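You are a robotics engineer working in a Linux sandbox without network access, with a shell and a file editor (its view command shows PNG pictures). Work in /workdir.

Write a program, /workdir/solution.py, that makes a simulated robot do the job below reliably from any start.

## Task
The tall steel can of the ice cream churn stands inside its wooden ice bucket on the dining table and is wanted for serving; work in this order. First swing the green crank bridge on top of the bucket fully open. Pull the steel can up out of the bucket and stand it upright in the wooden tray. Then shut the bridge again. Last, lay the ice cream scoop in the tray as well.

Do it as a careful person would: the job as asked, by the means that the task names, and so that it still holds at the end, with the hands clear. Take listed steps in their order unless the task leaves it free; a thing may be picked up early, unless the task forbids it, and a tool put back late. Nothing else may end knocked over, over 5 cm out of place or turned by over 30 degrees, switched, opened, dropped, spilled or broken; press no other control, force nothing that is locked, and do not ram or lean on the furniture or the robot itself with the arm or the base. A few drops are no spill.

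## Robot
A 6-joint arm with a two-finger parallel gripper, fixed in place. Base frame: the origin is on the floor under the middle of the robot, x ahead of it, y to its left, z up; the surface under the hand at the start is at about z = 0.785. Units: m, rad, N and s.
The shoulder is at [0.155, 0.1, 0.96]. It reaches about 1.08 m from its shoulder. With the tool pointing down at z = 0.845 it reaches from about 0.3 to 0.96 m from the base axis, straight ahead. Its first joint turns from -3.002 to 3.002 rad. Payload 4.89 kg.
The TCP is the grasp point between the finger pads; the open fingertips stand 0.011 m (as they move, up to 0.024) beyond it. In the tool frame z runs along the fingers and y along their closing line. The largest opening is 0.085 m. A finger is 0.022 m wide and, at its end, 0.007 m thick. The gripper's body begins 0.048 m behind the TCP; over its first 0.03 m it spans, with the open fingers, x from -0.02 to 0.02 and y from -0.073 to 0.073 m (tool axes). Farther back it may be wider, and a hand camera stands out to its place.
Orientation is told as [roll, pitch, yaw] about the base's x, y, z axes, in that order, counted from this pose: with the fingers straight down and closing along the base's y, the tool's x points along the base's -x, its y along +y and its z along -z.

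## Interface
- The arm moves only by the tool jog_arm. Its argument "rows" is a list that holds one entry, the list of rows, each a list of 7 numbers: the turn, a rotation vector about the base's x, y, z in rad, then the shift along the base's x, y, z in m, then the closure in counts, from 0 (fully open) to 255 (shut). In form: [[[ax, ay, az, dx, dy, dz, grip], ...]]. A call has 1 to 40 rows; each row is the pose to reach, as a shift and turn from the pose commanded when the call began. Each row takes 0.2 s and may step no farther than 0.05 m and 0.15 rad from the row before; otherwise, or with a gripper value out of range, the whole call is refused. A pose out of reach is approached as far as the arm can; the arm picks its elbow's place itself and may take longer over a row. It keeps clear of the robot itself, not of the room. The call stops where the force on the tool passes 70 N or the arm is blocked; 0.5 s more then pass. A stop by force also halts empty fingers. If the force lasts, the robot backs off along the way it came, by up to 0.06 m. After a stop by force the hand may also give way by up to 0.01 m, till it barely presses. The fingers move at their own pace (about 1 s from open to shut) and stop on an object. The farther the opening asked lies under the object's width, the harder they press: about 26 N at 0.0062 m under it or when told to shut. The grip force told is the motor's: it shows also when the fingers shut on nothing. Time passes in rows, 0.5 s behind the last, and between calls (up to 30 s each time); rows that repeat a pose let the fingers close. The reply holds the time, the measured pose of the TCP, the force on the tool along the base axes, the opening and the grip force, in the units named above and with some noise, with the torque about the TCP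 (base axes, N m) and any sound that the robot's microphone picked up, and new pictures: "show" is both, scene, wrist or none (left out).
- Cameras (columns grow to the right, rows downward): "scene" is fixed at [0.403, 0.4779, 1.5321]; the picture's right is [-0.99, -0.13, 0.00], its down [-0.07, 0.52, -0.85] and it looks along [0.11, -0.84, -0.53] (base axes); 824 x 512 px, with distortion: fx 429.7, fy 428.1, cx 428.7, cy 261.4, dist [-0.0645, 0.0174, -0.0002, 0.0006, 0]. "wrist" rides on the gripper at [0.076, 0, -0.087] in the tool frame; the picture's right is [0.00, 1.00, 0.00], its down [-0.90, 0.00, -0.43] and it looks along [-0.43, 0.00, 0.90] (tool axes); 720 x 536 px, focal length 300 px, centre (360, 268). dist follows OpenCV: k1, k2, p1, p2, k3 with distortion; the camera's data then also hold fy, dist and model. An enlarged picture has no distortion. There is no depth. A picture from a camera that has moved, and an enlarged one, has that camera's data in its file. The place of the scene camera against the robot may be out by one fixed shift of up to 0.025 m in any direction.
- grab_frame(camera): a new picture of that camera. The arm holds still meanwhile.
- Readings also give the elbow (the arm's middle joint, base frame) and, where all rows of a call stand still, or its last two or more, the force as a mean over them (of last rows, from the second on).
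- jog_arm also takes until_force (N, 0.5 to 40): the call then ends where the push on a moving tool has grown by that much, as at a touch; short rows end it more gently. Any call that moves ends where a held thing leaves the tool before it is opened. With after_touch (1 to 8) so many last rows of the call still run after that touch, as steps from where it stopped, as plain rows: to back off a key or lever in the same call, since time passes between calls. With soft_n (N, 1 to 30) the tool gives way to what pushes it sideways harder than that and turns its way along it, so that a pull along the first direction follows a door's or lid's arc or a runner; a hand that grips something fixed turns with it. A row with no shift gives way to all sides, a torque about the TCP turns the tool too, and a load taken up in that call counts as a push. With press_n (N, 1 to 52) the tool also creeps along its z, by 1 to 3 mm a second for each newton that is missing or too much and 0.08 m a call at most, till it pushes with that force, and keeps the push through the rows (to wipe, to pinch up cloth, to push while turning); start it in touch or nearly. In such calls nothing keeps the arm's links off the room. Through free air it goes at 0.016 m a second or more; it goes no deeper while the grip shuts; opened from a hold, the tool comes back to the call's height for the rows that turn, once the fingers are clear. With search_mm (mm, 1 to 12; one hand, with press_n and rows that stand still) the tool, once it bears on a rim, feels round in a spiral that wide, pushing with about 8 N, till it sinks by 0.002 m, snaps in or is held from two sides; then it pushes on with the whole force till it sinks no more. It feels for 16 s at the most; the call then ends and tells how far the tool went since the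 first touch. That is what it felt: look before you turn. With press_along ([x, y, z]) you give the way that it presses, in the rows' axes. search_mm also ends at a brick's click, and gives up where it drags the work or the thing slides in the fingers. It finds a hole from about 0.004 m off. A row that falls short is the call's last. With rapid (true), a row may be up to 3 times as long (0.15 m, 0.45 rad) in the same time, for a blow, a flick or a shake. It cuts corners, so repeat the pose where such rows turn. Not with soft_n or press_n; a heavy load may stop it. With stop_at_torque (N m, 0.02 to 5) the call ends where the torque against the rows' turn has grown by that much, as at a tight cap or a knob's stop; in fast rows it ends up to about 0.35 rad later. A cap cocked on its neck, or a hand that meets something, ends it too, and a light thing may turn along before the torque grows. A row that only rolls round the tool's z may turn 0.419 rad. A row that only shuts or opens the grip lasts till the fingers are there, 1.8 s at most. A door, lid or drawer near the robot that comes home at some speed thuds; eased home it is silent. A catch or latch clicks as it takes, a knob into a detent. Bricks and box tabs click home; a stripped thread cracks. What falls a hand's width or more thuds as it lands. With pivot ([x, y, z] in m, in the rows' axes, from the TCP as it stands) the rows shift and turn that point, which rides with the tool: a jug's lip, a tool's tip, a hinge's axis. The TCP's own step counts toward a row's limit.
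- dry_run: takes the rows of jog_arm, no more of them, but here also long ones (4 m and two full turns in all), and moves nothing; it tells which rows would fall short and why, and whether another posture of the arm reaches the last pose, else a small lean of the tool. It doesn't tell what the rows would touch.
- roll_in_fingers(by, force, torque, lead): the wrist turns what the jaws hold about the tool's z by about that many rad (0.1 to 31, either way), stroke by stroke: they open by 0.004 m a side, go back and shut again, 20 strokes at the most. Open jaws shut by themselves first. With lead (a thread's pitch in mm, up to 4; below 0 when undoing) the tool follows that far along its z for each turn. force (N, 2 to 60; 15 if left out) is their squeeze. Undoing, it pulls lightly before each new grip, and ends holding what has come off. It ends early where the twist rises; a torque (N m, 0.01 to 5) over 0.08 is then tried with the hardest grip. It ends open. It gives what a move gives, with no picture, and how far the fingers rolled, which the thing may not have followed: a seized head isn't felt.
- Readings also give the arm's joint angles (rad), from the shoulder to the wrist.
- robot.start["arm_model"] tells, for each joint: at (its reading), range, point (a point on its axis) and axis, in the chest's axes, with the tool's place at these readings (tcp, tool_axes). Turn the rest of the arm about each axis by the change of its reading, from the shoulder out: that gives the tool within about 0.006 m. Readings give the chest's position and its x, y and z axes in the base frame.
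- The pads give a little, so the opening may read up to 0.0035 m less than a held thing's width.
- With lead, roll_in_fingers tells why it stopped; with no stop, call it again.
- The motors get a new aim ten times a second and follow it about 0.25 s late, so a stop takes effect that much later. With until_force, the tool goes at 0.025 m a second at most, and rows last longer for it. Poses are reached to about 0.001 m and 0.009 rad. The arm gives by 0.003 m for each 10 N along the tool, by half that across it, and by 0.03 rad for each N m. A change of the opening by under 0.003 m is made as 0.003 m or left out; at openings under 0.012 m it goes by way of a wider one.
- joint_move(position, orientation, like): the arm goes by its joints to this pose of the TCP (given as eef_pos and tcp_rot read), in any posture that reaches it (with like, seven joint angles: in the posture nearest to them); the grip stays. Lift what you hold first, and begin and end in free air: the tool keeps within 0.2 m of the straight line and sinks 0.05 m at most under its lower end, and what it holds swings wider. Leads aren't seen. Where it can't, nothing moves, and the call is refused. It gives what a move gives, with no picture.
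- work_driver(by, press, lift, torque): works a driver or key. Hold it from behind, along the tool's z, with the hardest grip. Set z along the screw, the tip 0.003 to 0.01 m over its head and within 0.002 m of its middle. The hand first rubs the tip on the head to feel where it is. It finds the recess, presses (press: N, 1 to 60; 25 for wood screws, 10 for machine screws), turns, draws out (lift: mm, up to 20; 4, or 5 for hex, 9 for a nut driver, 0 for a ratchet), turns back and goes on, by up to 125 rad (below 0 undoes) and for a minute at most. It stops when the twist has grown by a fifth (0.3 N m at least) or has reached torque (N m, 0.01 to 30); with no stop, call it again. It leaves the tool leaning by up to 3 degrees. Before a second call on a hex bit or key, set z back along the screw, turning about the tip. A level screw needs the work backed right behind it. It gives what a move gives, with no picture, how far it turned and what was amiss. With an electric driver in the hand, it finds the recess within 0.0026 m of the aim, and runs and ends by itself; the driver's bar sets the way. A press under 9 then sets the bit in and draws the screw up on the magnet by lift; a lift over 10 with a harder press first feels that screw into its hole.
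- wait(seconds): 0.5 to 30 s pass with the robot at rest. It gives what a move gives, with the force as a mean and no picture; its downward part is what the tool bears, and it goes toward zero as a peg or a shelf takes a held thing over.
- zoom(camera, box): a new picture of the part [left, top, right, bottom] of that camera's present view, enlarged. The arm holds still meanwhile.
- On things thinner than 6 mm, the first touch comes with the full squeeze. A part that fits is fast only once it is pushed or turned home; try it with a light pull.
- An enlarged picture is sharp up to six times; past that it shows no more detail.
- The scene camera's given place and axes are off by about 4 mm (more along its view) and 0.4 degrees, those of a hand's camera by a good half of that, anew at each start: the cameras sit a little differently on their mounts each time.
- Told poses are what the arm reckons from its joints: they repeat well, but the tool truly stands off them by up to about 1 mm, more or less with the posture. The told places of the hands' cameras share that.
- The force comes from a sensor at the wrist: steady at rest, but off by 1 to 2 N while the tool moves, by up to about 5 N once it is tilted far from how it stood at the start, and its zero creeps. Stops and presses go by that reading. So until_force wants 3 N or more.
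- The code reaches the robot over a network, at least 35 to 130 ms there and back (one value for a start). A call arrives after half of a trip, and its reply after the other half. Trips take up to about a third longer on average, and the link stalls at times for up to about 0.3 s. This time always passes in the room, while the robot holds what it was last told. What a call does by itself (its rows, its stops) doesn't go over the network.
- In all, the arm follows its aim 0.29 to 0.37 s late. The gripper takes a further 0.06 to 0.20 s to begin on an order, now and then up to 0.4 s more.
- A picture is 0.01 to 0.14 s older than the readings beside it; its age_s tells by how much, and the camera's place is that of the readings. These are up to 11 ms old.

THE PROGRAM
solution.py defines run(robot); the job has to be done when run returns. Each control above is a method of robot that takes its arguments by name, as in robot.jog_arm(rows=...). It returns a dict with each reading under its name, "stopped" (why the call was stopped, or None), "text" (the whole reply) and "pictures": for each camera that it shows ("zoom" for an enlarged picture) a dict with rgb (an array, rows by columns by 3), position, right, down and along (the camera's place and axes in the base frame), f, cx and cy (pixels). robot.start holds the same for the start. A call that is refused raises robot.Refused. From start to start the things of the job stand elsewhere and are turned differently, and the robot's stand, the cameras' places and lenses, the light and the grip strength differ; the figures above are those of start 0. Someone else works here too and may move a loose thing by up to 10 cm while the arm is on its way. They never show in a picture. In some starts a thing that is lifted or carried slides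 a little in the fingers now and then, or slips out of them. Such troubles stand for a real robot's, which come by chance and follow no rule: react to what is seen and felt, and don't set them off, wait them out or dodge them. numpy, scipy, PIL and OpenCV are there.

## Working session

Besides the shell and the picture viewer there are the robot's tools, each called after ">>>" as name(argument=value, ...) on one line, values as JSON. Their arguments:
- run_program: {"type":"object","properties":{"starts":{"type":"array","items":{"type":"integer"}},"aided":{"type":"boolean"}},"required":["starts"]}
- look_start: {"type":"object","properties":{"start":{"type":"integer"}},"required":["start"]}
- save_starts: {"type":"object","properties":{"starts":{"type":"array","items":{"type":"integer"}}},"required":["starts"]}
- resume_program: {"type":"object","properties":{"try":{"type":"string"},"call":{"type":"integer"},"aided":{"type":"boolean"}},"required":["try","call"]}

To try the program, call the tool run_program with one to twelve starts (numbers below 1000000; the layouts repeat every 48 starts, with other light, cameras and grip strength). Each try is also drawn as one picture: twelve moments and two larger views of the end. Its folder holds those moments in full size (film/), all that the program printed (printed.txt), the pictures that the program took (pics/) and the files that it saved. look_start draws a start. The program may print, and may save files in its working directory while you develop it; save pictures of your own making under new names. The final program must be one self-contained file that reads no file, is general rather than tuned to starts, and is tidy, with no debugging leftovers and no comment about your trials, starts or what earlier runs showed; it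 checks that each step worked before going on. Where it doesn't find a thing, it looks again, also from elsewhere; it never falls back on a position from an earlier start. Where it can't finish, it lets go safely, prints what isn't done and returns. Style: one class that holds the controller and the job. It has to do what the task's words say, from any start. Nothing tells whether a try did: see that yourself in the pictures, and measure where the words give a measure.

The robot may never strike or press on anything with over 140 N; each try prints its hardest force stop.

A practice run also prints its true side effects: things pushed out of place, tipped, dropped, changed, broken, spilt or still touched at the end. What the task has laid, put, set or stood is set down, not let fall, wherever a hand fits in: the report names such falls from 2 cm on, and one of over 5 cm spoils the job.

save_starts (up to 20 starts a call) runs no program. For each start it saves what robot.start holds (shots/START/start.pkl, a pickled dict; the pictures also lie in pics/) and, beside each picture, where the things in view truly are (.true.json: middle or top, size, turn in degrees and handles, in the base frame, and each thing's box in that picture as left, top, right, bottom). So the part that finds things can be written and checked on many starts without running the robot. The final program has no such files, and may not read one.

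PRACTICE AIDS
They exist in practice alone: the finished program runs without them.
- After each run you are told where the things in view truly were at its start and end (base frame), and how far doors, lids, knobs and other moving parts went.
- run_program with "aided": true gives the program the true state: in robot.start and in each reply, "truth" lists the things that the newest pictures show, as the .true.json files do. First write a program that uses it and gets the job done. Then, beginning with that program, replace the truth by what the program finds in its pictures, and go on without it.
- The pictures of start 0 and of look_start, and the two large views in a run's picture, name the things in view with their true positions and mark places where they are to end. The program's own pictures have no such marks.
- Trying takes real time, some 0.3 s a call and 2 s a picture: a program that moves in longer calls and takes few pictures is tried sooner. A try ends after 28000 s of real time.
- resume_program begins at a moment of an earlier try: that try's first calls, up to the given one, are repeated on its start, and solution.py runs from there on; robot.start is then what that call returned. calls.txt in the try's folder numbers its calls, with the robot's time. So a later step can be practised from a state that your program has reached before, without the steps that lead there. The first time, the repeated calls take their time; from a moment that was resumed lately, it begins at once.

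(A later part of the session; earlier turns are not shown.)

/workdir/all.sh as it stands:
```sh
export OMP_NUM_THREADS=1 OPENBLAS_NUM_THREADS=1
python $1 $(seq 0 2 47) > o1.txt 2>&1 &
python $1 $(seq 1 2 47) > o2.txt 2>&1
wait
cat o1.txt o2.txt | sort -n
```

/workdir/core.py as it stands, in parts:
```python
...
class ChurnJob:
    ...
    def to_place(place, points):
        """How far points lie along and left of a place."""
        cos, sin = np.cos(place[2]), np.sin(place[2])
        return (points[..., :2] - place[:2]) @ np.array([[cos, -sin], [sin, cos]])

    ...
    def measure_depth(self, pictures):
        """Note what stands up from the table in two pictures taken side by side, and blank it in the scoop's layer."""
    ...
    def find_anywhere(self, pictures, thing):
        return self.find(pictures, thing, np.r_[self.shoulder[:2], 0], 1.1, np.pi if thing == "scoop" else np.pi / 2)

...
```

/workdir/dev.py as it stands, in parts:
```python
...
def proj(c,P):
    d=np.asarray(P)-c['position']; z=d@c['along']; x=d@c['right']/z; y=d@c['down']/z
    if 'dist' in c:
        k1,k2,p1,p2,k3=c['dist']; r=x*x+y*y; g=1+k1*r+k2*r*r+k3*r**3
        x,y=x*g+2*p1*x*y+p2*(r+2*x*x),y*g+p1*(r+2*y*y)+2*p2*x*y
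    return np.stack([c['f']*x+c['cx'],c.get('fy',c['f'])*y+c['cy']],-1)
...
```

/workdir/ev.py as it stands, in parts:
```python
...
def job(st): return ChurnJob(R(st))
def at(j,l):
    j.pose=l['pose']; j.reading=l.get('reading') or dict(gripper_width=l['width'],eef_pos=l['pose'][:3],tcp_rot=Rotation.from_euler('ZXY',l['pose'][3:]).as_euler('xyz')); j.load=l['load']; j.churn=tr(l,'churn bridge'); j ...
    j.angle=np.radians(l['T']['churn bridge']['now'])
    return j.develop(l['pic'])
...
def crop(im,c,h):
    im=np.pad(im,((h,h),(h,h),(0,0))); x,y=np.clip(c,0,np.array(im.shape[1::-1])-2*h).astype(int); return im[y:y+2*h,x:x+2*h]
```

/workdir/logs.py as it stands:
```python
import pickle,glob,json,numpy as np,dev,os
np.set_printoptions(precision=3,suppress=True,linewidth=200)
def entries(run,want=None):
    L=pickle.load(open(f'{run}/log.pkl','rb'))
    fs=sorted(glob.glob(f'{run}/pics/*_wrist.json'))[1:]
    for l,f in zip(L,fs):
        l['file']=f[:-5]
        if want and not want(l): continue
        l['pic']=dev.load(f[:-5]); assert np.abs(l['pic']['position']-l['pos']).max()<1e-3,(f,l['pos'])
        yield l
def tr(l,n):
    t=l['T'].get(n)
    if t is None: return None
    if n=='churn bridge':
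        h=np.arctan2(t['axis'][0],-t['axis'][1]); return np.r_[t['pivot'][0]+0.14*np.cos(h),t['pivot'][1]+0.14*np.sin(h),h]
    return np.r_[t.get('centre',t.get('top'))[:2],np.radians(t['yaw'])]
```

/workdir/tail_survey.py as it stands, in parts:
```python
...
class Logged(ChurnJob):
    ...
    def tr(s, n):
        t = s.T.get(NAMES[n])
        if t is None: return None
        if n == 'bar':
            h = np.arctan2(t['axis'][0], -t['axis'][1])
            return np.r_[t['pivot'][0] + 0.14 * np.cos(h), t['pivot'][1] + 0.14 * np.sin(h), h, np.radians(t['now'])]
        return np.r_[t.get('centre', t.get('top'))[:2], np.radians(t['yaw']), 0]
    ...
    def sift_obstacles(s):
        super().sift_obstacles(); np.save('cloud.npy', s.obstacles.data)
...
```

>>> run_program(starts=[72,73,74,75,76,77,78,79,80,81,82,83], aided=true)

```text
start 72: the program ran to its end; ended at 56 s after 35 calls; force stops 0; side effects: none; picture: runs/022_start72/film.png
truly, at the start (base frame, m): churn bridge middle [0.43, -0.349, 0.998], turned to -0.0 degrees (shut 0.0, open 105.0); churn can middle [0.43, -0.35, 0.876], turned 180.0 degrees; wooden tray top [0.79, -0.55, 0.794], turned 180.0 degrees; ice cream scoop middle [0.625, -0.207, 0.798], turned 80.0 degrees; churn crank middle [0.43, -0.294, 1.076], turned to 0.0 degrees (shut 0.0, open 360.0)
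truly, at the end (base frame, m): churn bridge middle [0.43, -0.349, 0.998], turned to -0.0 degrees (shut 0.0, open 105.0); churn can middle [0.43, -0.35, 0.876], turned 180.0 degrees; wooden tray top [0.79, -0.55, 0.794], turned 180.0 degrees; ice cream scoop middle [0.625, -0.207, 0.798], turned 80.0 degrees; churn crank middle [0.43, -0.294, 1.076], turned to 0.0 degrees (shut 0.0, open 360.0); clay water jug middle [0.47, -0.03, 0.87], turned -90.0 degrees; ice cream churn middle [0.43, -0.356, 0.885], turned 180.0 degrees; drinking glass middle [0.95, 0.03, 0.83], turned 35.0 degrees
truly, parts that move: churn bridge turns from 0 (shut) to 105 (open) degrees: -0 at the start, -0 to -0 on the way, -0 at the end; churn crank turns from 0 (shut) to 360 (open) degrees: 0 at the start, 0 to 0 on the way, 0 at the end
time 55.8

start 73: the program ran to its end; ended at 61 s after 39 calls; force stops 0; side effects: none; picture: runs/022_start73/film.png
truly, at the start (base frame, m): churn bridge middle [0.43, -0.349, 0.998], turned to -0.0 degrees (shut 0.0, open 105.0); churn can middle [0.43, -0.35, 0.876], turned -180.0 degrees; wooden tray top [0.79, -0.55, 0.794], turned 180.0 degrees; ice cream scoop middle [0.964, -0.243, 0.798], turned 55.0 degrees
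truly, at the end (base frame, m): churn bridge middle [0.43, -0.349, 0.998], turned to -0.0 degrees (shut 0.0, open 105.0); churn can middle [0.43, -0.35, 0.876], turned -180.0 degrees; wooden tray top [0.79, -0.55, 0.794], turned 180.0 degrees; ice cream scoop middle [0.964, -0.243, 0.798], turned 55.0 degrees; drinking glass middle [0.95, 0.03, 0.83], turned 35.0 degrees; churn crank middle [0.43, -0.294, 1.076], turned to 0.0 degrees (shut 0.0, open 360.0)
truly, parts that move: churn bridge turns from 0 (shut) to 105 (open) degrees: -0 at the start, -0 to -0 on the way, -0 at the end; churn crank turns from 0 (shut) to 360 (open) degrees: 0 at the start, 0 to 0 on the way, 0 at the end; churn dasher turns from 0 (shut) to 360 (open) degrees: 0 at the start, 0 to 0 on the way, 0 at the end
time 61.2

start 74: the program ran to its end; ended at 57 s after 35 calls; force stops 0; side effects: none; picture: runs/022_start74/film.png
truly, at the start (base frame, m): churn bridge middle [0.43, -0.249, 0.998], turned to -0.0 degrees (shut 0.0, open 105.0); churn can middle [0.43, -0.25, 0.876], turned 180.0 degrees; wooden tray top [0.79, -0.45, 0.794], turned 180.0 degrees; ice cream scoop middle [0.748, -0.073, 0.798], turned 93.0 degrees; churn crank middle [0.43, -0.194, 1.076], turned to 0.0 degrees (shut 0.0, open 360.0)
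truly, at the end (base frame, m): churn bridge middle [0.43, -0.249, 0.998], turned to -0.0 degrees (shut 0.0, open 105.0); churn can middle [0.43, -0.25, 0.876], turned 180.0 degrees; wooden tray top [0.79, -0.45, 0.794], turned 180.0 degrees; ice cream scoop middle [0.748, -0.073, 0.798], turned 93.0 degrees; drinking glass middle [0.95, 0.13, 0.83], turned 35.0 degrees; churn crank middle [0.43, -0.194, 1.076], turned to 0.0 degrees (shut 0.0, open 360.0); clay water jug middle [0.47, 0.07, 0.87], turned -90.0 degrees
truly, parts that move: churn bridge turns from 0 (shut) to 105 (open) degrees: -0 at the start, -0 to -0 on the way, -0 at the end; churn crank turns from 0 (shut) to 360 (open) degrees: 0 at the start, 0 to 0 on the way, 0 at the end
time 56.8

start 75: the program ran to its end; ended at 58 s after 35 calls; force stops 0; side effects: none; picture: runs/022_start75/film.png
truly, at the start (base frame, m): churn bridge middle [0.43, -0.249, 0.998], turned to -0.0 degrees (shut 0.0, open 105.0); churn can middle [0.43, -0.25, 0.876], turned -180.0 degrees; wooden tray top [0.79, -0.45, 0.794], turned 180.0 degrees; ice cream scoop middle [0.828, -0.087, 0.798], turned -67.0 degrees; churn crank middle [0.43, -0.194, 1.076], turned to 0.0 degrees (shut 0.0, open 360.0)
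truly, at the end (base frame, m): churn bridge middle [0.43, -0.249, 0.998], turned to -0.0 degrees (shut 0.0, open 105.0); churn can middle [0.43, -0.25, 0.876], turned -180.0 degrees; wooden tray top [0.79, -0.45, 0.794], turned 180.0 degrees; ice cream scoop middle [0.828, -0.087, 0.798], turned -67.0 degrees; drinking glass middle [0.95, 0.13, 0.83], turned 35.0 degrees; churn crank middle [0.43, -0.194, 1.076], turned to 0.0 degrees (shut 0.0, open 360.0); clay water jug middle [0.47, 0.071, 0.87], turned -90.0 degrees
truly, parts that move: churn bridge turns from 0 (shut) to 105 (open) degrees: -0 at the start, -0 to -0 on the way, -0 at the end; churn crank turns from 0 (shut) to 360 (open) degrees: 0 at the start, 0 to 0 on the way, 0 at the end
time 57.9

start 76: the program ran to its end; ended at 60 s after 37 calls; force stops 0; side effects: none; picture: runs/022_start76/film.png
truly, at the start (base frame, m): churn bridge middle [0.43, -0.249, 0.998], turned to -0.0 degrees (shut 0.0, open 105.0); churn can middle [0.43, -0.25, 0.876], turned 180.0 degrees; wooden tray top [0.79, -0.45, 0.794], turned 180.0 degrees; ice cream scoop middle [0.912, -0.003, 0.798], turned 18.0 degrees; churn crank middle [0.43, -0.194, 1.076], turned to 0.0 degrees (shut 0.0, open 360.0)
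truly, at the end (base frame, m): churn bridge middle [0.43, -0.249, 0.998], turned to -0.0 degrees (shut 0.0, open 105.0); churn can middle [0.43, -0.25, 0.876], turned 180.0 degrees; wooden tray top [0.79, -0.45, 0.794], turned 180.0 degrees; ice cream scoop middle [0.912, -0.003, 0.798], turned 18.0 degrees; drinking glass middle [0.95, 0.13, 0.83], turned 35.0 degrees
truly, parts that move: churn bridge turns from 0 (shut) to 105 (open) degrees: -0 at the start, -0 to -0 on the way, -0 at the end; churn crank turns from 0 (shut) to 360 (open) degrees: 0 at the start, 0 to 0 on the way, 0 at the end
time 60.1

start 77: the program ran to its end; ended at 57 s after 35 calls; force stops 0; side effects: none; picture: runs/022_start77/film.png
truly, at the start (base frame, m): churn bridge middle [0.43, -0.349, 0.998], turned to -0.0 degrees (shut 0.0, open 105.0); churn can middle [0.43, -0.35, 0.876], turned 180.0 degrees; wooden tray top [0.79, -0.55, 0.794], turned 180.0 degrees; ice cream scoop middle [0.766, -0.155, 0.798], turned 11.0 degrees
truly, at the end (base frame, m): wooden tray top [0.79, -0.55, 0.794], turned 180.0 degrees; ice cream scoop middle [0.766, -0.155, 0.798], turned 11.0 degrees; drinking glass middle [0.95, 0.03, 0.83], turned 35.0 degrees; clay water jug middle [0.47, -0.03, 0.87], turned -90.0 degrees
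truly, parts that move: churn bridge turns from 0 (shut) to 105 (open) degrees: -0 at the start, -0 to -0 on the way, -0 at the end; churn crank turns from 0 (shut) to 360 (open) degrees: 0 at the start, 0 to 0 on the way, 0 at the end
time 57.0

start 78: the program ran to its end; ended at 68 s after 40 calls; force stops 0; side effects: none; picture: runs/022_start78/film.png
truly, at the start (base frame, m): churn bridge middle [0.48, -0.249, 0.998], turned to -0.0 degrees (shut 0.0, open 105.0); churn can middle [0.48, -0.25, 0.876], turned 180.0 degrees; wooden tray top [0.84, -0.45, 0.794], turned 180.0 degrees; ice cream scoop middle [0.695, 0.004, 0.798], turned -169.0 degrees; churn crank middle [0.48, -0.194, 1.076], turned to 0.0 degrees (shut 0.0, open 360.0)
truly, at the end (base frame, m): churn bridge middle [0.48, -0.249, 0.998], turned to -0.0 degrees (shut 0.0, open 105.0); churn can middle [0.48, -0.25, 0.876], turned 180.0 degrees; wooden tray top [0.84, -0.45, 0.794], turned 180.0 degrees; ice cream scoop middle [0.695, 0.004, 0.798], turned -169.0 degrees; clay water jug middle [0.52, 0.07, 0.87], turned -90.0 degrees; churn crank middle [0.48, -0.194, 1.076], turned to 0.0 degrees (shut 0.0, open 360.0); drinking glass middle [1.0, 0.13, 0.83], turned 35.0 degrees
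truly, parts that move: churn bridge turns from 0 (shut) to 105 (open) degrees: -0 at the start, -0 to -0 on the way, -0 at the end; churn crank turns from 0 (shut) to 360 (open) degrees: 0 at the start, 0 to 0 on the way, 0 at the end
time 68.0

start 79: the program ran to its end; ended at 57 s after 35 calls; force stops 0; side effects: none; picture: runs/022_start79/film.png
truly, at the start (base frame, m): churn bridge middle [0.43, -0.249, 0.998], turned to -0.0 degrees (shut 0.0, open 105.0); churn can middle [0.43, -0.25, 0.876], turned 180.0 degrees; wooden tray top [0.79, -0.45, 0.794], turned 180.0 degrees; ice cream scoop middle [0.744, -0.157, 0.798], turned 170.0 degrees
truly, at the end (base frame, m): churn bridge middle [0.43, -0.249, 0.998], turned to -0.0 degrees (shut 0.0, open 105.0); churn can middle [0.43, -0.25, 0.876], turned 180.0 degrees; wooden tray top [0.79, -0.45, 0.794], turned 180.0 degrees; ice cream scoop middle [0.744, -0.157, 0.798], turned 170.0 degrees; churn crank middle [0.43, -0.194, 1.076], turned to 0.0 degrees (shut 0.0, open 360.0); drinking glass middle [0.95, 0.13, 0.83], turned 35.0 degrees; clay water jug middle [0.47, 0.07, 0.87], turned -90.0 degrees
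truly, parts that move: churn bridge turns from 0 (shut) to 105 (open) degrees: -0 at the start, -0 to -0 on the way, -0 at the end; churn crank turns from 0 (shut) to 360 (open) degrees: 0 at the start, 0 to 0 on the way, 0 at the end
time 56.5

start 80: the program ran to its end; ended at 60 s after 35 calls; force stops 0; side effects: none; picture: runs/022_start80/film.png
truly, at the start (base frame, m): churn bridge middle [0.43, -0.349, 0.998], turned to -0.0 degrees (shut 0.0, open 105.0); churn can middle [0.43, -0.35, 0.876], turned 180.0 degrees; wooden tray top [0.79, -0.55, 0.794], turned 180.0 degrees; ice cream scoop middle [0.601, -0.095, 0.798], turned 100.0 degrees; churn crank middle [0.43, -0.294, 1.076], turned to 0.0 degrees (shut 0.0, open 360.0)
truly, at the end (base frame, m): churn bridge middle [0.43, -0.349, 0.998], turned to -0.0 degrees (shut 0.0, open 105.0); churn can middle [0.43, -0.35, 0.876], turned 180.0 degrees; wooden tray top [0.79, -0.55, 0.794], turned 180.0 degrees; ice cream scoop middle [0.601, -0.095, 0.798], turned 100.0 degrees; clay water jug middle [0.47, -0.03, 0.87], turned -90.0 degrees; churn crank middle [0.43, -0.294, 1.076], turned to 0.0 degrees (shut 0.0, open 360.0); drinking glass middle [0.95, 0.03, 0.83], turned 35.0 degrees; ice cream churn middle [0.43, -0.356, 0.885], turned 180.0 degrees
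truly, parts that move: churn bridge turns from 0 (shut) to 105 (open) degrees: -0 at the start, -0 to -0 on the way, -0 at the end; churn crank turns from 0 (shut) to 360 (open) degrees: 0 at the start, 0 to 0 on the way, 0 at the end
time 59.6

start 81: the program ran to its end; ended at 58 s after 35 calls; force stops 0; side effects: none; picture: runs/022_start81/film.png
truly, at the start (base frame, m): churn bridge middle [0.43, -0.299, 0.998], turned to -0.0 degrees (shut 0.0, open 105.0); churn can middle [0.43, -0.3, 0.876], turned -180.0 degrees; wooden tray top [0.79, -0.5, 0.794], turned 180.0 degrees; ice cream scoop middle [0.739, -0.094, 0.798], turned 130.0 degrees; churn crank middle [0.43, -0.244, 1.076], turned to 0.0 degrees (shut 0.0, open 360.0)
truly, at the end (base frame, m): churn bridge middle [0.43, -0.299, 0.998], turned to -0.0 degrees (shut 0.0, open 105.0); churn can middle [0.43, -0.3, 0.876], turned -180.0 degrees; wooden tray top [0.79, -0.5, 0.794], turned 180.0 degrees; ice cream scoop middle [0.739, -0.094, 0.798], turned 130.0 degrees; drinking glass middle [0.95, 0.08, 0.83], turned 35.0 degrees; clay water jug middle [0.47, 0.021, 0.87], turned -90.0 degrees; churn crank middle [0.43, -0.244, 1.076], turned to 0.0 degrees (shut 0.0, open 360.0)
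truly, parts that move: churn bridge turns from 0 (shut) to 105 (open) degrees: -0 at the start, -0 to -0 on the way, -0 at the end; churn crank turns from 0 (shut) to 360 (open) degrees: 0 at the start, 0 to 0 on the way, 0 at the end
time 58.0

start 82: the program ran to its end; ended at 68 s after 42 calls; force stops 0; side effects: none; picture: runs/022_start82/film.png
truly, at the start (base frame, m): churn bridge middle [0.551, 0.34, 0.998], turned to -0.0 degrees (shut 0.0, open 105.0); churn can middle [0.551, 0.34, 0.876], turned -135.0 degrees; wooden tray top [0.947, 0.453, 0.794], turned -135.0 degrees; ice cream scoop middle [0.657, 0.578, 0.798], turned 124.0 degrees
truly, at the end (base frame, m): churn bridge middle [0.551, 0.34, 0.998], turned to -0.0 degrees (shut 0.0, open 105.0); churn can middle [0.551, 0.34, 0.876], turned -135.0 degrees; wooden tray top [0.947, 0.453, 0.794], turned -135.0 degrees; ice cream scoop middle [0.657, 0.578, 0.798], turned 124.0 degrees; churn crank middle [0.512, 0.379, 1.076], turned to 0.0 degrees (shut 0.0, open 360.0); churn dasher middle [0.551, 0.34, 0.867], turned to 0.0 degrees (shut 0.0, open 360.0); ice cream churn middle [0.555, 0.336, 0.885], turned -135.0 degrees; clay water jug middle [0.353, 0.594, 0.87], turned -45.0 degrees
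truly, parts that move: churn bridge turns from 0 (shut) to 105 (open) degrees: -0 at the start, -0 to -0 on the way, -0 at the end; churn crank turns from 0 (shut) to 360 (open) degrees: 0 at the start, 0 to 0 on the way, 0 at the end; churn dasher turns from 0 (shut) to 360 (open) degrees: 0 at the start, 0 to 0 on the way, 0 at the end
time 67.6

start 83: the program ran to its end; ended at 71 s after 42 calls; force stops 0; side effects: none; picture: runs/022_start83/film.png
truly, at the start (base frame, m): churn bridge middle [0.349, 0.43, 0.998], turned to -0.0 degrees (shut 0.0, open 105.0); churn can middle [0.35, 0.43, 0.876], turned -90.0 degrees; wooden tray top [0.55, 0.79, 0.794], turned -90.0 degrees; ice cream scoop middle [0.2, 0.966, 0.798], turned -164.0 degrees; churn crank middle [0.294, 0.43, 1.076], turned to 0.0 degrees (shut 0.0, open 360.0)
truly, at the end (base frame, m): churn bridge middle [0.349, 0.43, 0.998], turned to -0.0 degrees (shut 0.0, open 105.0); churn can middle [0.35, 0.43, 0.876], turned -90.0 degrees; wooden tray top [0.55, 0.79, 0.794], turned -90.0 degrees; ice cream scoop middle [0.2, 0.966, 0.798], turned -164.0 degrees; drinking glass middle [-0.03, 0.95, 0.83], turned 125.0 degrees; churn crank middle [0.294, 0.43, 1.076], turned to 0.0 degrees (shut 0.0, open 360.0); wooden tray middle [0.55, 0.79, 0.805], turned -90.0 degrees
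truly, parts that move: churn bridge turns from 0 (shut) to 105 (open) degrees: -0 at the start, -0 to -0 on the way, -0 at the end; churn crank turns from 0 (shut) to 360 (open) degrees: 0 at the start, 0 to 0 on the way, 0 at the end; churn dasher turns from 0 (shut) to 360 (open) degrees: 0 at the start, 0 to 0 on the way, 0 at the end
time 71.2
```

>>> run_program(starts=[84,85,86,87,88,89,90,91,92,93,94,95], aided=true)

```text
start 84: the program ran to its end; ended at 55 s after 35 calls; force stops 0; side effects: none; picture: runs/023_start84/film.png
truly, at the start (base frame, m): churn bridge middle [0.43, -0.299, 0.998], turned to -0.0 degrees (shut 0.0, open 105.0); churn can middle [0.43, -0.3, 0.876], turned 180.0 degrees; wooden tray top [0.79, -0.5, 0.794], turned 180.0 degrees; ice cream scoop middle [0.588, -0.017, 0.798], turned 89.0 degrees; churn crank middle [0.43, -0.244, 1.076], turned to 0.0 degrees (shut 0.0, open 360.0)
truly, at the end (base frame, m): churn bridge middle [0.43, -0.299, 0.998], turned to -0.0 degrees (shut 0.0, open 105.0); churn can middle [0.43, -0.3, 0.876], turned 180.0 degrees; wooden tray top [0.79, -0.5, 0.794], turned 180.0 degrees; ice cream scoop middle [0.588, -0.017, 0.798], turned 89.0 degrees; clay water jug middle [0.47, 0.02, 0.87], turned -90.0 degrees; churn crank middle [0.43, -0.244, 1.076], turned to 0.0 degrees (shut 0.0, open 360.0); drinking glass middle [0.95, 0.08, 0.83], turned 35.0 degrees
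truly, parts that move: churn bridge turns from 0 (shut) to 105 (open) degrees: -0 at the start, -0 to -0 on the way, -0 at the end; churn crank turns from 0 (shut) to 360 (open) degrees: 0 at the start, 0 to 0 on the way, 0 at the end
time 54.9

start 85: the program ran to its end; ended at 68 s after 42 calls; force stops 0; side effects: none; picture: runs/023_start85/film.png
truly, at the start (base frame, m): churn bridge middle [0.48, -0.199, 0.998], turned to -0.0 degrees (shut 0.0, open 105.0); churn can middle [0.48, -0.2, 0.876], turned 180.0 degrees; wooden tray top [0.84, -0.4, 0.794], turned 180.0 degrees; ice cream scoop middle [0.855, 0.044, 0.798], turned -177.0 degrees; churn crank middle [0.48, -0.144, 1.076], turned to 0.0 degrees (shut 0.0, open 360.0)
truly, at the end (base frame, m): churn bridge middle [0.48, -0.199, 0.998], turned to -0.0 degrees (shut 0.0, open 105.0); churn can middle [0.48, -0.2, 0.876], turned 180.0 degrees; wooden tray top [0.84, -0.4, 0.794], turned 180.0 degrees; ice cream scoop middle [0.855, 0.044, 0.798], turned -177.0 degrees; drinking glass middle [1.0, 0.18, 0.83], turned 35.0 degrees; clay water jug middle [0.52, 0.12, 0.87], turned -90.0 degrees; churn crank middle [0.48, -0.144, 1.076], turned to 0.0 degrees (shut 0.0, open 360.0)
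truly, parts that move: churn bridge turns from 0 (shut) to 105 (open) degrees: -0 at the start, -0 to -0 on the way, -0 at the end; churn crank turns from 0 (shut) to 360 (open) degrees: 0 at the start, 0 to 0 on the way, 0 at the end
time 68.4

start 86: the program ran to its end; ended at 56 s after 35 calls; force stops 0; side effects: none; picture: runs/023_start86/film.png
truly, at the start (base frame, m): churn bridge middle [0.43, -0.299, 0.998], turned to -0.0 degrees (shut 0.0, open 105.0); churn can middle [0.43, -0.3, 0.876], turned -180.0 degrees; wooden tray top [0.79, -0.5, 0.794], turned 180.0 degrees; ice cream scoop middle [0.841, -0.151, 0.798], turned 81.0 degrees; churn crank middle [0.43, -0.244, 1.076], turned to 0.0 degrees (shut 0.0, open 360.0)
truly, at the end (base frame, m): churn bridge middle [0.43, -0.299, 0.998], turned to -0.0 degrees (shut 0.0, open 105.0); churn can middle [0.43, -0.3, 0.876], turned -180.0 degrees; wooden tray top [0.79, -0.5, 0.794], turned 180.0 degrees; ice cream scoop middle [0.841, -0.151, 0.798], turned 81.0 degrees; drinking glass middle [0.95, 0.08, 0.83], turned 35.0 degrees; churn crank middle [0.43, -0.244, 1.076], turned to 0.0 degrees (shut 0.0, open 360.0); clay water jug middle [0.47, 0.021, 0.87], turned -90.0 degrees
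truly, parts that move: churn bridge turns from 0 (shut) to 105 (open) degrees: -0 at the start, -0 to -0 on the way, -0 at the end; churn crank turns from 0 (shut) to 360 (open) degrees: 0 at the start, 0 to 0 on the way, 0 at the end
time 56.3

start 87: the program ran to its end; ended at 61 s after 37 calls; force stops 0; side effects: none; picture: runs/023_start87/film.png
truly, at the start (base frame, m): churn bridge middle [0.43, -0.249, 0.998], turned to -0.0 degrees (shut 0.0, open 105.0); churn can middle [0.43, -0.25, 0.876], turned 180.0 degrees; wooden tray top [0.79, -0.45, 0.794], turned 180.0 degrees; ice cream scoop middle [0.769, -0.208, 0.798], turned 179.0 degrees
truly, at the end (base frame, m): churn bridge middle [0.43, -0.249, 0.998], turned to -0.0 degrees (shut 0.0, open 105.0); churn can middle [0.43, -0.25, 0.876], turned 180.0 degrees; wooden tray top [0.79, -0.45, 0.794], turned 180.0 degrees; ice cream scoop middle [0.769, -0.208, 0.798], turned 179.0 degrees; churn crank middle [0.43, -0.194, 1.076], turned to 0.0 degrees (shut 0.0, open 360.0); drinking glass middle [0.95, 0.13, 0.83], turned 35.0 degrees; ice cream churn middle [0.43, -0.256, 0.885], turned 180.0 degrees; clay water jug middle [0.47, 0.07, 0.87], turned -90.0 degrees; wooden tray middle [0.79, -0.45, 0.805], turned 180.0 degrees
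truly, parts that move: churn bridge turns from 0 (shut) to 105 (open) degrees: -0 at the start, -0 to -0 on the way, -0 at the end; churn crank turns from 0 (shut) to 360 (open) degrees: 0 at the start, 0 to 0 on the way, 0 at the end
time 60.7

start 88: the program ran to its end; ended at 71 s after 42 calls; force stops 0; side effects: none; picture: runs/023_start88/film.png
truly, at the start (base frame, m): churn bridge middle [0.551, 0.34, 0.998], turned to -0.0 degrees (shut 0.0, open 105.0); churn can middle [0.552, 0.339, 0.876], turned -135.0 degrees; wooden tray top [0.948, 0.453, 0.794], turned -135.0 degrees; ice cream scoop middle [0.681, 0.585, 0.798], turned -76.0 degrees; churn crank middle [0.512, 0.379, 1.076], turned to 0.0 degrees (shut 0.0, open 360.0)
truly, at the end (base frame, m): churn bridge middle [0.551, 0.34, 0.998], turned to -0.0 degrees (shut 0.0, open 105.0); churn can middle [0.552, 0.339, 0.876], turned -135.0 degrees; wooden tray top [0.948, 0.453, 0.794], turned -135.0 degrees; ice cream scoop middle [0.681, 0.585, 0.798], turned -76.0 degrees; churn crank middle [0.512, 0.379, 1.076], turned to 0.0 degrees (shut 0.0, open 360.0); ice cream churn middle [0.555, 0.336, 0.885], turned -135.0 degrees; clay water jug middle [0.353, 0.594, 0.87], turned -45.0 degrees
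truly, parts that move: churn bridge turns from 0 (shut) to 105 (open) degrees: -0 at the start, -0 to -0 on the way, -0 at the end; churn crank turns from 0 (shut) to 360 (open) degrees: 0 at the start, 0 to 0 on the way, 0 at the end; churn dasher turns from 0 (shut) to 360 (open) degrees: 0 at the start, 0 to 0 on the way, 0 at the end
time 70.5

start 89: the program ran to its end; ended at 66 s after 42 calls; force stops 0; side effects: none; picture: runs/023_start89/film.png
truly, at the start (base frame, m): churn bridge middle [0.551, 0.34, 0.998], turned to -0.0 degrees (shut 0.0, open 105.0); churn can middle [0.552, 0.339, 0.876], turned -135.0 degrees; wooden tray top [0.948, 0.453, 0.794], turned -135.0 degrees; ice cream scoop middle [0.651, 0.59, 0.798], turned 49.0 degrees; churn crank middle [0.512, 0.379, 1.076], turned to 0.0 degrees (shut 0.0, open 360.0)
truly, at the end (base frame, m): churn bridge middle [0.551, 0.34, 0.998], turned to -0.0 degrees (shut 0.0, open 105.0); churn can middle [0.552, 0.339, 0.876], turned -135.0 degrees; wooden tray top [0.948, 0.453, 0.794], turned -135.0 degrees; ice cream scoop middle [0.651, 0.59, 0.798], turned 49.0 degrees; churn crank middle [0.512, 0.379, 1.076], turned to 0.0 degrees (shut 0.0, open 360.0); churn dasher middle [0.552, 0.339, 0.867], turned to 0.0 degrees (shut 0.0, open 360.0); ice cream churn middle [0.555, 0.336, 0.885], turned -135.0 degrees; clay water jug middle [0.353, 0.594, 0.87], turned -45.0 degrees
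truly, parts that move: churn bridge turns from 0 (shut) to 105 (open) degrees: -0 at the start, -0 to -0 on the way, -0 at the end; churn crank turns from 0 (shut) to 360 (open) degrees: 0 at the start, 0 to 0 on the way, 0 at the end; churn dasher turns from 0 (shut) to 360 (open) degrees: 0 at the start, 0 to 0 on the way, 0 at the end
time 66.4

start 90: the program ran to its end; ended at 58 s after 35 calls; force stops 0; side effects: none; picture: runs/023_start90/film.png
truly, at the start (base frame, m): churn bridge middle [0.43, -0.249, 0.998], turned to -0.0 degrees (shut 0.0, open 105.0); churn can middle [0.43, -0.25, 0.876], turned 180.0 degrees; wooden tray top [0.79, -0.45, 0.794], turned 180.0 degrees; ice cream scoop middle [0.837, -0.125, 0.798], turned 9.0 degrees; churn crank middle [0.43, -0.194, 1.076], turned to 0.0 degrees (shut 0.0, open 360.0)
truly, at the end (base frame, m): churn bridge middle [0.43, -0.249, 0.998], turned to -0.0 degrees (shut 0.0, open 105.0); churn can middle [0.43, -0.25, 0.876], turned 180.0 degrees; wooden tray top [0.79, -0.45, 0.794], turned 180.0 degrees; ice cream scoop middle [0.837, -0.125, 0.798], turned 9.0 degrees; churn crank middle [0.43, -0.194, 1.076], turned to 0.0 degrees (shut 0.0, open 360.0); drinking glass middle [0.95, 0.13, 0.83], turned 35.0 degrees; clay water jug middle [0.47, 0.07, 0.87], turned -90.0 degrees
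truly, parts that move: churn bridge turns from 0 (shut) to 105 (open) degrees: -0 at the start, -0 to -0 on the way, -0 at the end; churn crank turns from 0 (shut) to 360 (open) degrees: 0 at the start, 0 to 0 on the way, 0 at the end
time 58.1

start 91: the program ran to its end; ended at 56 s after 37 calls; force stops 0; side effects: none; picture: runs/023_start91/film.png
truly, at the start (base frame, m): churn bridge middle [0.43, -0.249, 0.998], turned to -0.0 degrees (shut 0.0, open 105.0); churn can middle [0.43, -0.25, 0.876], turned -180.0 degrees; wooden tray top [0.79, -0.45, 0.794], turned 180.0 degrees; ice cream scoop middle [0.881, -0.088, 0.798], turned 165.0 degrees; churn crank middle [0.43, -0.194, 1.076], turned to 0.0 degrees (shut 0.0, open 360.0)
truly, at the end (base frame, m): churn bridge middle [0.43, -0.249, 0.998], turned to -0.0 degrees (shut 0.0, open 105.0); churn can middle [0.43, -0.25, 0.876], turned -180.0 degrees; wooden tray top [0.79, -0.45, 0.794], turned 180.0 degrees; ice cream scoop middle [0.881, -0.088, 0.798], turned 165.0 degrees; drinking glass middle [0.95, 0.13, 0.83], turned 35.0 degrees; churn crank middle [0.43, -0.194, 1.076], turned to 0.0 degrees (shut 0.0, open 360.0); clay water jug middle [0.47, 0.071, 0.87], turned -90.0 degrees
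truly, parts that move: churn bridge turns from 0 (shut) to 105 (open) degrees: -0 at the start, -0 to -0 on the way, -0 at the end; churn crank turns from 0 (shut) to 360 (open) degrees: 0 at the start, 0 to 0 on the way, 0 at the end
time 56.1

start 92: the program ran to its end; ended at 59 s after 35 calls; force stops 0; side effects: none; picture: runs/023_start92/film.png
truly, at the start (base frame, m): churn bridge middle [0.43, -0.249, 0.998], turned to -0.0 degrees (shut 0.0, open 105.0); churn can middle [0.43, -0.25, 0.876], turned -180.0 degrees; wooden tray top [0.79, -0.45, 0.794], turned 180.0 degrees; ice cream scoop middle [0.717, -0.102, 0.798], turned 168.0 degrees
truly, at the end (base frame, m): churn bridge middle [0.43, -0.249, 0.998], turned to -0.0 degrees (shut 0.0, open 105.0); churn can middle [0.43, -0.25, 0.876], turned -180.0 degrees; wooden tray top [0.79, -0.45, 0.794], turned 180.0 degrees; ice cream scoop middle [0.717, -0.102, 0.798], turned 168.0 degrees; churn crank middle [0.43, -0.194, 1.076], turned to 0.0 degrees (shut 0.0, open 360.0); drinking glass middle [0.95, 0.13, 0.83], turned 35.0 degrees; clay water jug middle [0.47, 0.071, 0.87], turned -90.0 degrees
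truly, parts that move: churn bridge turns from 0 (shut) to 105 (open) degrees: -0 at the start, -0 to -0 on the way, -0 at the end; churn crank turns from 0 (shut) to 360 (open) degrees: 0 at the start, 0 to 0 on the way, 0 at the end
time 58.5

start 93: the program ran to its end; ended at 58 s after 37 calls; force stops 0; side effects: none; picture: runs/023_start93/film.png
truly, at the start (base frame, m): churn bridge middle [0.43, -0.249, 0.998], turned to -0.0 degrees (shut 0.0, open 105.0); churn can middle [0.43, -0.25, 0.876], turned -180.0 degrees; wooden tray top [0.79, -0.45, 0.794], turned 180.0 degrees; ice cream scoop middle [0.698, 0.03, 0.798], turned -116.0 degrees
truly, at the end (base frame, m): churn bridge middle [0.43, -0.249, 0.998], turned to -0.0 degrees (shut 0.0, open 105.0); churn can middle [0.43, -0.25, 0.876], turned -180.0 degrees; wooden tray top [0.79, -0.45, 0.794], turned 180.0 degrees; ice cream scoop middle [0.698, 0.03, 0.798], turned -116.0 degrees; drinking glass middle [0.95, 0.13, 0.83], turned 35.0 degrees; clay water jug middle [0.47, 0.071, 0.87], turned -90.0 degrees; churn crank middle [0.43, -0.194, 1.076], turned to 0.0 degrees (shut 0.0, open 360.0)
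truly, parts that move: churn bridge turns from 0 (shut) to 105 (open) degrees: -0 at the start, -0 to -0 on the way, -0 at the end; churn crank turns from 0 (shut) to 360 (open) degrees: 0 at the start, 0 to 0 on the way, 0 at the end
time 58.3

start 94: the program ran to its end; ended at 59 s after 35 calls; force stops 0; side effects: none; picture: runs/023_start94/film.png
truly, at the start (base frame, m): churn bridge middle [0.43, -0.349, 0.998], turned to -0.0 degrees (shut 0.0, open 105.0); churn can middle [0.43, -0.35, 0.876], turned 180.0 degrees; wooden tray top [0.79, -0.55, 0.794], turned 180.0 degrees; ice cream scoop middle [0.675, -0.132, 0.798], turned 156.0 degrees; churn crank middle [0.43, -0.294, 1.076], turned to 0.0 degrees (shut 0.0, open 360.0)
truly, at the end (base frame, m): churn bridge middle [0.43, -0.349, 0.998], turned to -0.0 degrees (shut 0.0, open 105.0); churn can middle [0.43, -0.35, 0.876], turned 180.0 degrees; wooden tray top [0.79, -0.55, 0.794], turned 180.0 degrees; ice cream scoop middle [0.675, -0.132, 0.798], turned 156.0 degrees; churn crank middle [0.43, -0.294, 1.076], turned to 0.0 degrees (shut 0.0, open 360.0); clay water jug middle [0.47, -0.03, 0.87], turned -90.0 degrees; drinking glass middle [0.95, 0.03, 0.83], turned 35.0 degrees
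truly, parts that move: churn bridge turns from 0 (shut) to 105 (open) degrees: -0 at the start, -0 to -0 on the way, -0 at the end; churn crank turns from 0 (shut) to 360 (open) degrees: 0 at the start, 0 to 0 on the way, 0 at the end
time 58.8

start 95: the program ran to its end; ended at 59 s after 37 calls; force stops 0; side effects: none; picture: runs/023_start95/film.png
truly, at the start (base frame, m): churn bridge middle [0.43, -0.349, 0.998], turned to -0.0 degrees (shut 0.0, open 105.0); churn can middle [0.43, -0.35, 0.876], turned -180.0 degrees; wooden tray top [0.79, -0.55, 0.794], turned 180.0 degrees; ice cream scoop middle [0.899, -0.261, 0.798], turned 0.0 degrees
truly, at the end (base frame, m): churn bridge middle [0.43, -0.349, 0.998], turned to -0.0 degrees (shut 0.0, open 105.0); churn can middle [0.43, -0.35, 0.876], turned -180.0 degrees; wooden tray top [0.79, -0.55, 0.794], turned 180.0 degrees; ice cream scoop middle [0.899, -0.261, 0.798], turned 0.0 degrees; churn crank middle [0.43, -0.294, 1.076], turned to 0.0 degrees (shut 0.0, open 360.0); wooden tray middle [0.79, -0.55, 0.805], turned 180.0 degrees; drinking glass middle [0.95, 0.03, 0.83], turned 35.0 degrees
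truly, parts that move: churn bridge turns from 0 (shut) to 105 (open) degrees: -0 at the start, -0 to -0 on the way, -0 at the end; churn crank turns from 0 (shut) to 360 (open) degrees: 0 at the start, 0 to 0 on the way, 0 at the end; churn dasher turns from 0 (shut) to 360 (open) degrees: 0 at the start, 0 to 0 on the way, 0 at the end
time 59.2
```

```bash
cd /workdir && ls runs | grep -c '^02[0-3]' && grep -h "find scoop" runs/02[0-3]*/trace.txt | sed 's/.*err/err/' | awk '{print $2,$3,$4,$8,$10}' | column -c 200; grep -c "no travel\|stop\|NONE" runs/02[0-3]*/trace.txt | grep -v ':0'
```

```text
48bash: column: command not found
```

```bash
cd /workdir && ls -d runs/02[0-3]* | wc -l; for f in runs/02[0-3]*/trace.txt; do echo -n "${f:14:2}:"; grep -h "find scoop" $f | sed 's/.*err/err/' | awk '{printf "%s,%s,%s,q%s  ", $2,$3,$4,$10}'; done; echo; grep "no travel\|stop\|NONE\|no route" runs/02[0-3]*/trace.txt | cut -c1-200
```

```text
48
48:-0.3,0.3,-0.9,q0.87  49:-0.1,-0.9,-0.4,q0.97  50:0.2,-0.5,0.2,q0.95  51:-2.6,2.2,0.3,q0.94  52:-2.3,0.3,0.4,q0.95  53:0.3,-1.8,0.1,q0.94  54:0.9,-0.8,0.3,q0.96  55:-2.6,-1.9,-0.2,q0.93  56:-2.1,0.3,-0.3,q0.92  57:4.1,-1.7,0.4,q0.97  58:2.9,-0.5,0.4,q0.93  59:-3.3,0.1,-0.2,q0.88  60:-6.2,2.1,0.5,q0.93  61:0.1,1.9,-0.7,q0.82  62:-2.1,-0.8,0.6,q0.91  63:-0.6,0.7,-0.1,q0.95  64:1.0,2.8,-0.1,q0.91  65:2.1,0.7,0.5,q0.93  66:2.2,-0.0,-1.1,q0.94  67:1.0,2.2,-0.1,q0.92  68:0.0,0.6,-0.1,q0.96  69:-1.0,0.2,0.2,q0.93  70:1.0,1.2,1.0,q0.93  71:-3.5,0.2,0.0,q0.96  72:-2.1,1.3,0.7,q0.95  73:-3.3,-3.7,1.4,q0.90  74:-0.7,1.3,0.9,q0.95  75:3.7,-1.6,-0.8,q0.89  76:-1.4,1.5,0.1,q0.79  77:-2.3,-0.4,-0.5,q0.87  78:-0.9,2.0,0.5,q0.95  79:1.6,2.4,0.1,q0.85  80:0.1,0.7,-0.6,q0.93  81:0.4,-0.4,0.2,q0.91  82:-4.7,1.8,-0.2,q0.89  83:-2.1,-3.7,0.7,q0.93  84:-2.3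,1.1,0.6,q0.94  85:0.0,1.7,0.5,q0.90  86:0.3,-2.6,0.6,q0.96  87:0.8,2.6,-0.5,q0.97  88:4.0,2.2,0.3,q0.95  89:2.7,1.5,-1.4,q0.73  90:0.1,-0.8,-0.5,q0.86  91:-2.2,-0.1,0.1,q0.96  92:0.1,0.7,0.6,q0.92  93:-0.3,-0.4,-0.2,q0.95  94:-1.3,0.8,0.8,q0.96  95:-0.2,0.2,-0.3,q0.89  
```

```bash
cd /workdir && cat > sv.py <<'E'
"""replay of the survey data"""
from ev import *
RUNS={int(r.split('start')[1]):r for r in sorted(glob.glob('runs/02[0-3]_*'))}
def load(st,cls=None):
    j=job(st); E=list(entries(RUNS[st])); T=E[-1]['T']
    groups=[]
    for a,b in zip(E[::2],E[1::2]):
        assert a['who']==b['who']
        j.mount_error=b['mount']; a['T']=b['T']=T; p=at(j,a); q=at(j,b)
        j.churn=j.tray=None
        j.measure_depth([p,q]); groups.append((a['who'][0],p,q))
    j.churn=tr(E[-1],'churn bridge'); j.tray=tr(E[-1],'wooden tray'); j.sift_obstacles()
    return j,groups,tr(E[-1],'ice cream scoop')
E
cat > t22.py <<'E'
from sv import *
for st in map(int,sys.argv[1:]):
    st+=48
    j,G,true=load(st); V=[p for w,p,q in G if w=='look_over'][1:]; out=[]
    for n in (2,3,4,5):
        got=j.find_anywhere(V[:n],'scoop'); vis,q,best=j.quality
        ok=np.hypot(*(best[:2]-true[:2]))<0.03
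        out.append('%s q%.2f v%.1f %s'%('ok ' if ok else 'BAD',q,vis,'' if ok else j.to_place(j.churn,best).round(2)))
    print(st,' | '.join(out),flush=True)
E
time bash all.sh t22.py
```

```text
48 ok  q0.72 v2.0  | ok  q0.73 v3.0  | ok  q0.69 v4.0  | ok  q0.69 v4.0 
49 ok  q0.92 v2.0  | ok  q0.90 v3.0  | ok  q0.90 v4.0  | ok  q0.90 v4.0 
50 ok  q0.91 v2.0  | ok  q0.90 v3.0  | ok  q0.89 v4.0  | ok  q0.89 v4.0 
51 ok  q0.76 v2.0  | ok  q0.77 v2.9  | ok  q0.73 v3.9  | ok  q0.73 v3.9 
52 ok  q0.81 v2.0  | ok  q0.82 v3.0  | ok  q0.81 v4.0  | ok  q0.81 v4.0 
53 ok  q0.89 v2.0  | ok  q0.91 v3.0  | ok  q0.90 v4.0  | ok  q0.90 v4.0 
54 ok  q0.91 v2.0  | ok  q0.91 v3.0  | ok  q0.89 v4.0  | ok  q0.89 v4.0 
55 ok  q0.89 v2.0  | ok  q0.80 v2.7  | ok  q0.83 v3.7  | ok  q0.84 v4.7 
56 ok  q0.91 v2.0  | ok  q0.92 v3.0  | ok  q0.90 v4.0  | ok  q0.90 v4.0 
57 ok  q0.94 v2.0  | ok  q0.92 v3.0  | ok  q0.91 v4.0  | ok  q0.91 v4.0 
58 ok  q0.85 v2.0  | ok  q0.85 v3.0  | ok  q0.83 v4.0  | ok  q0.83 v4.0 
59 BAD q0.75 v1.6 [-0.08 -0.79] | ok  q0.81 v2.5  | ok  q0.74 v3.5  | ok  q0.74 v3.5 
60 ok  q0.90 v2.0  | ok  q0.85 v2.9  | ok  q0.87 v3.9  | ok  q0.87 v4.9 
61 ok  q0.87 v2.0  | ok  q0.88 v3.0  | ok  q0.89 v4.0  | ok  q0.89 v4.0 
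62 ok  q0.91 v2.0  | ok  q0.91 v3.0  | ok  q0.88 v4.0  | ok  q0.88 v4.0 
63 ok  q0.94 v2.0  | ok  q0.93 v3.0  | ok  q0.92 v4.0  | ok  q0.92 v4.0 
64 ok  q0.87 v2.0  | ok  q0.86 v2.7  | ok  q0.87 v3.7  | ok  q0.86 v4.7 
65 ok  q0.77 v2.0  | ok  q0.78 v3.0  | ok  q0.77 v4.0  | ok  q0.77 v4.0 
66 ok  q0.79 v2.0  | ok  q0.78 v3.0  | ok  q0.81 v4.0  | ok  q0.81 v4.0 
67 ok  q0.86 v2.0  | ok  q0.83 v2.9  | ok  q0.82 v3.9  | ok  q0.82 v3.9 
68 ok  q0.85 v2.0  | ok  q0.86 v3.0  | ok  q0.84 v4.0  | ok  q0.84 v4.0 
69 ok  q0.91 v2.0  | ok  q0.91 v3.0  | ok  q0.87 v4.0  | ok  q0.87 v4.0 
70 ok  q0.91 v2.0  | ok  q0.91 v2.0  | ok  q0.91 v3.0  | ok  q0.89 v4.0 
71 ok  q0.93 v2.0  | ok  q0.88 v3.0  | ok  q0.89 v4.0  | ok  q0.88 v5.0 
72 ok  q0.94 v1.7  | ok  q0.94 v2.7  | ok  q0.94 v3.7  | ok  q0.94 v3.7 
73 ok  q0.81 v1.8  | BAD q0.73 v3.0 [-0.28 -0.18] | ok  q0.76 v3.7  | ok  q0.76 v3.7 
74 ok  q0.87 v2.0  | ok  q0.87 v3.0  | ok  q0.87 v4.0  | ok  q0.87 v4.0 
75 ok  q0.83 v2.0  | ok  q0.83 v3.0  | ok  q0.80 v4.0  | ok  q0.80 v4.0 
76 ok  q0.93 v2.0  | ok  q0.93 v3.0  | ok  q0.91 v4.0  | ok  q0.91 v4.0 
77 ok  q0.91 v2.0  | ok  q0.91 v3.0  | ok  q0.90 v4.0  | ok  q0.90 v4.0 
78 ok  q0.90 v2.0  | ok  q0.91 v2.5  | ok  q0.92 v3.5  | ok  q0.87 v4.3 
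79 ok  q0.88 v2.0  | ok  q0.89 v3.0  | ok  q0.86 v4.0  | ok  q0.86 v4.0 
80 ok  q0.86 v1.9  | ok  q0.85 v2.8  | ok  q0.86 v3.7  | ok  q0.86 v3.7 
81 ok  q0.89 v2.0  | ok  q0.91 v3.0  | ok  q0.86 v4.0  | ok  q0.86 v4.0 
82 BAD q0.75 v2.0 [-0.25 -0.54] | BAD q0.73 v2.3 [-0.25 -0.19] | BAD q0.75 v2.5 [-0.25 -0.19] | ok  q0.80 v2.7 
83 ok  q0.84 v2.0  | ok  q0.85 v2.7  | ok  q0.85 v3.6  | ok  q0.84 v4.6 
84 ok  q0.88 v1.9  | ok  q0.87 v2.8  | ok  q0.87 v3.8  | ok  q0.87 v3.8 
85 ok  q0.87 v2.0  | ok  q0.82 v2.9  | ok  q0.83 v3.9  | ok  q0.82 v4.9 
86 ok  q0.84 v2.0  | ok  q0.85 v3.0  | ok  q0.86 v4.0  | ok  q0.86 v4.0 
87 ok  q0.91 v2.0  | ok  q0.91 v3.0  | ok  q0.88 v4.0  | ok  q0.88 v4.0 
88 ok  q0.96 v1.4  | ok  q0.95 v1.7  | ok  q0.95 v2.4  | ok  q0.92 v3.3 
89 BAD q0.72 v2.0 [-0.26 -0.55] | BAD q0.71 v2.3 [-0.25 -0.19] | BAD q0.75 v2.9 [-0.25 -0.19] | ok  q0.82 v3.5 
90 ok  q0.89 v2.0  | ok  q0.90 v3.0  | ok  q0.88 v4.0  | ok  q0.88 v4.0 
91 ok  q0.92 v2.0  | ok  q0.92 v3.0  | ok  q0.89 v4.0  | ok  q0.89 v4.0 
92 ok  q0.90 v2.0  | ok  q0.90 v3.0  | ok  q0.88 v4.0  | ok  q0.88 v4.0 
93 ok  q0.93 v2.0  | ok  q0.93 v3.0  | ok  q0.90 v4.0  | ok  q0.90 v4.0 
94 ok  q0.94 v2.0  | ok  q0.95 v3.0  | ok  q0.93 v4.0  | ok  q0.93 v4.0 
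95 ok  q0.83 v2.0  | ok  q0.85 v3.0  | ok  q0.87 v4.0  | ok  q0.87 v4.0 
real	1m55.236s
user	3m45.706s
sys	0m2.056s
```

```bash
cd /workdir && cat > t23.py <<'E'
from sv import *
ims=[]
for st in (76,89,61,79,82,48):
    j,G,true=load(st); w,p,q=G[-1]
    c=dev.proj(p,np.array([[*true[:2],0.8]]))[0]
    a=crop(p['rgb'][...,::-1],c,110); L=crop(cv2.cvtColor((np.nan_to_num((p['scoop']+3)/3.5,nan=0).clip(0,1)*255).astype(np.uint8),cv2.COLOR_GRAY2BGR),c,110)
    w,p,q=[g for g in G if g[0]=='look_over'][1]
    c=dev.proj(p,np.array([[*j.tray[:2],0.8]]))[0]
    b=crop(p['rgb'][...,::-1],c,110); M=crop(cv2.cvtColor((np.nan_to_num((p['scoop']+3)/3.5,nan=0).clip(0,1)*255).astype(np.uint8),cv2.COLOR_GRAY2BGR),c,110)
    ims.append(np.concatenate([a,L,b,M]))
cv2.imwrite('m1.png',np.concatenate(ims,1))
E
python t23.py
```

```text
(no output)
```

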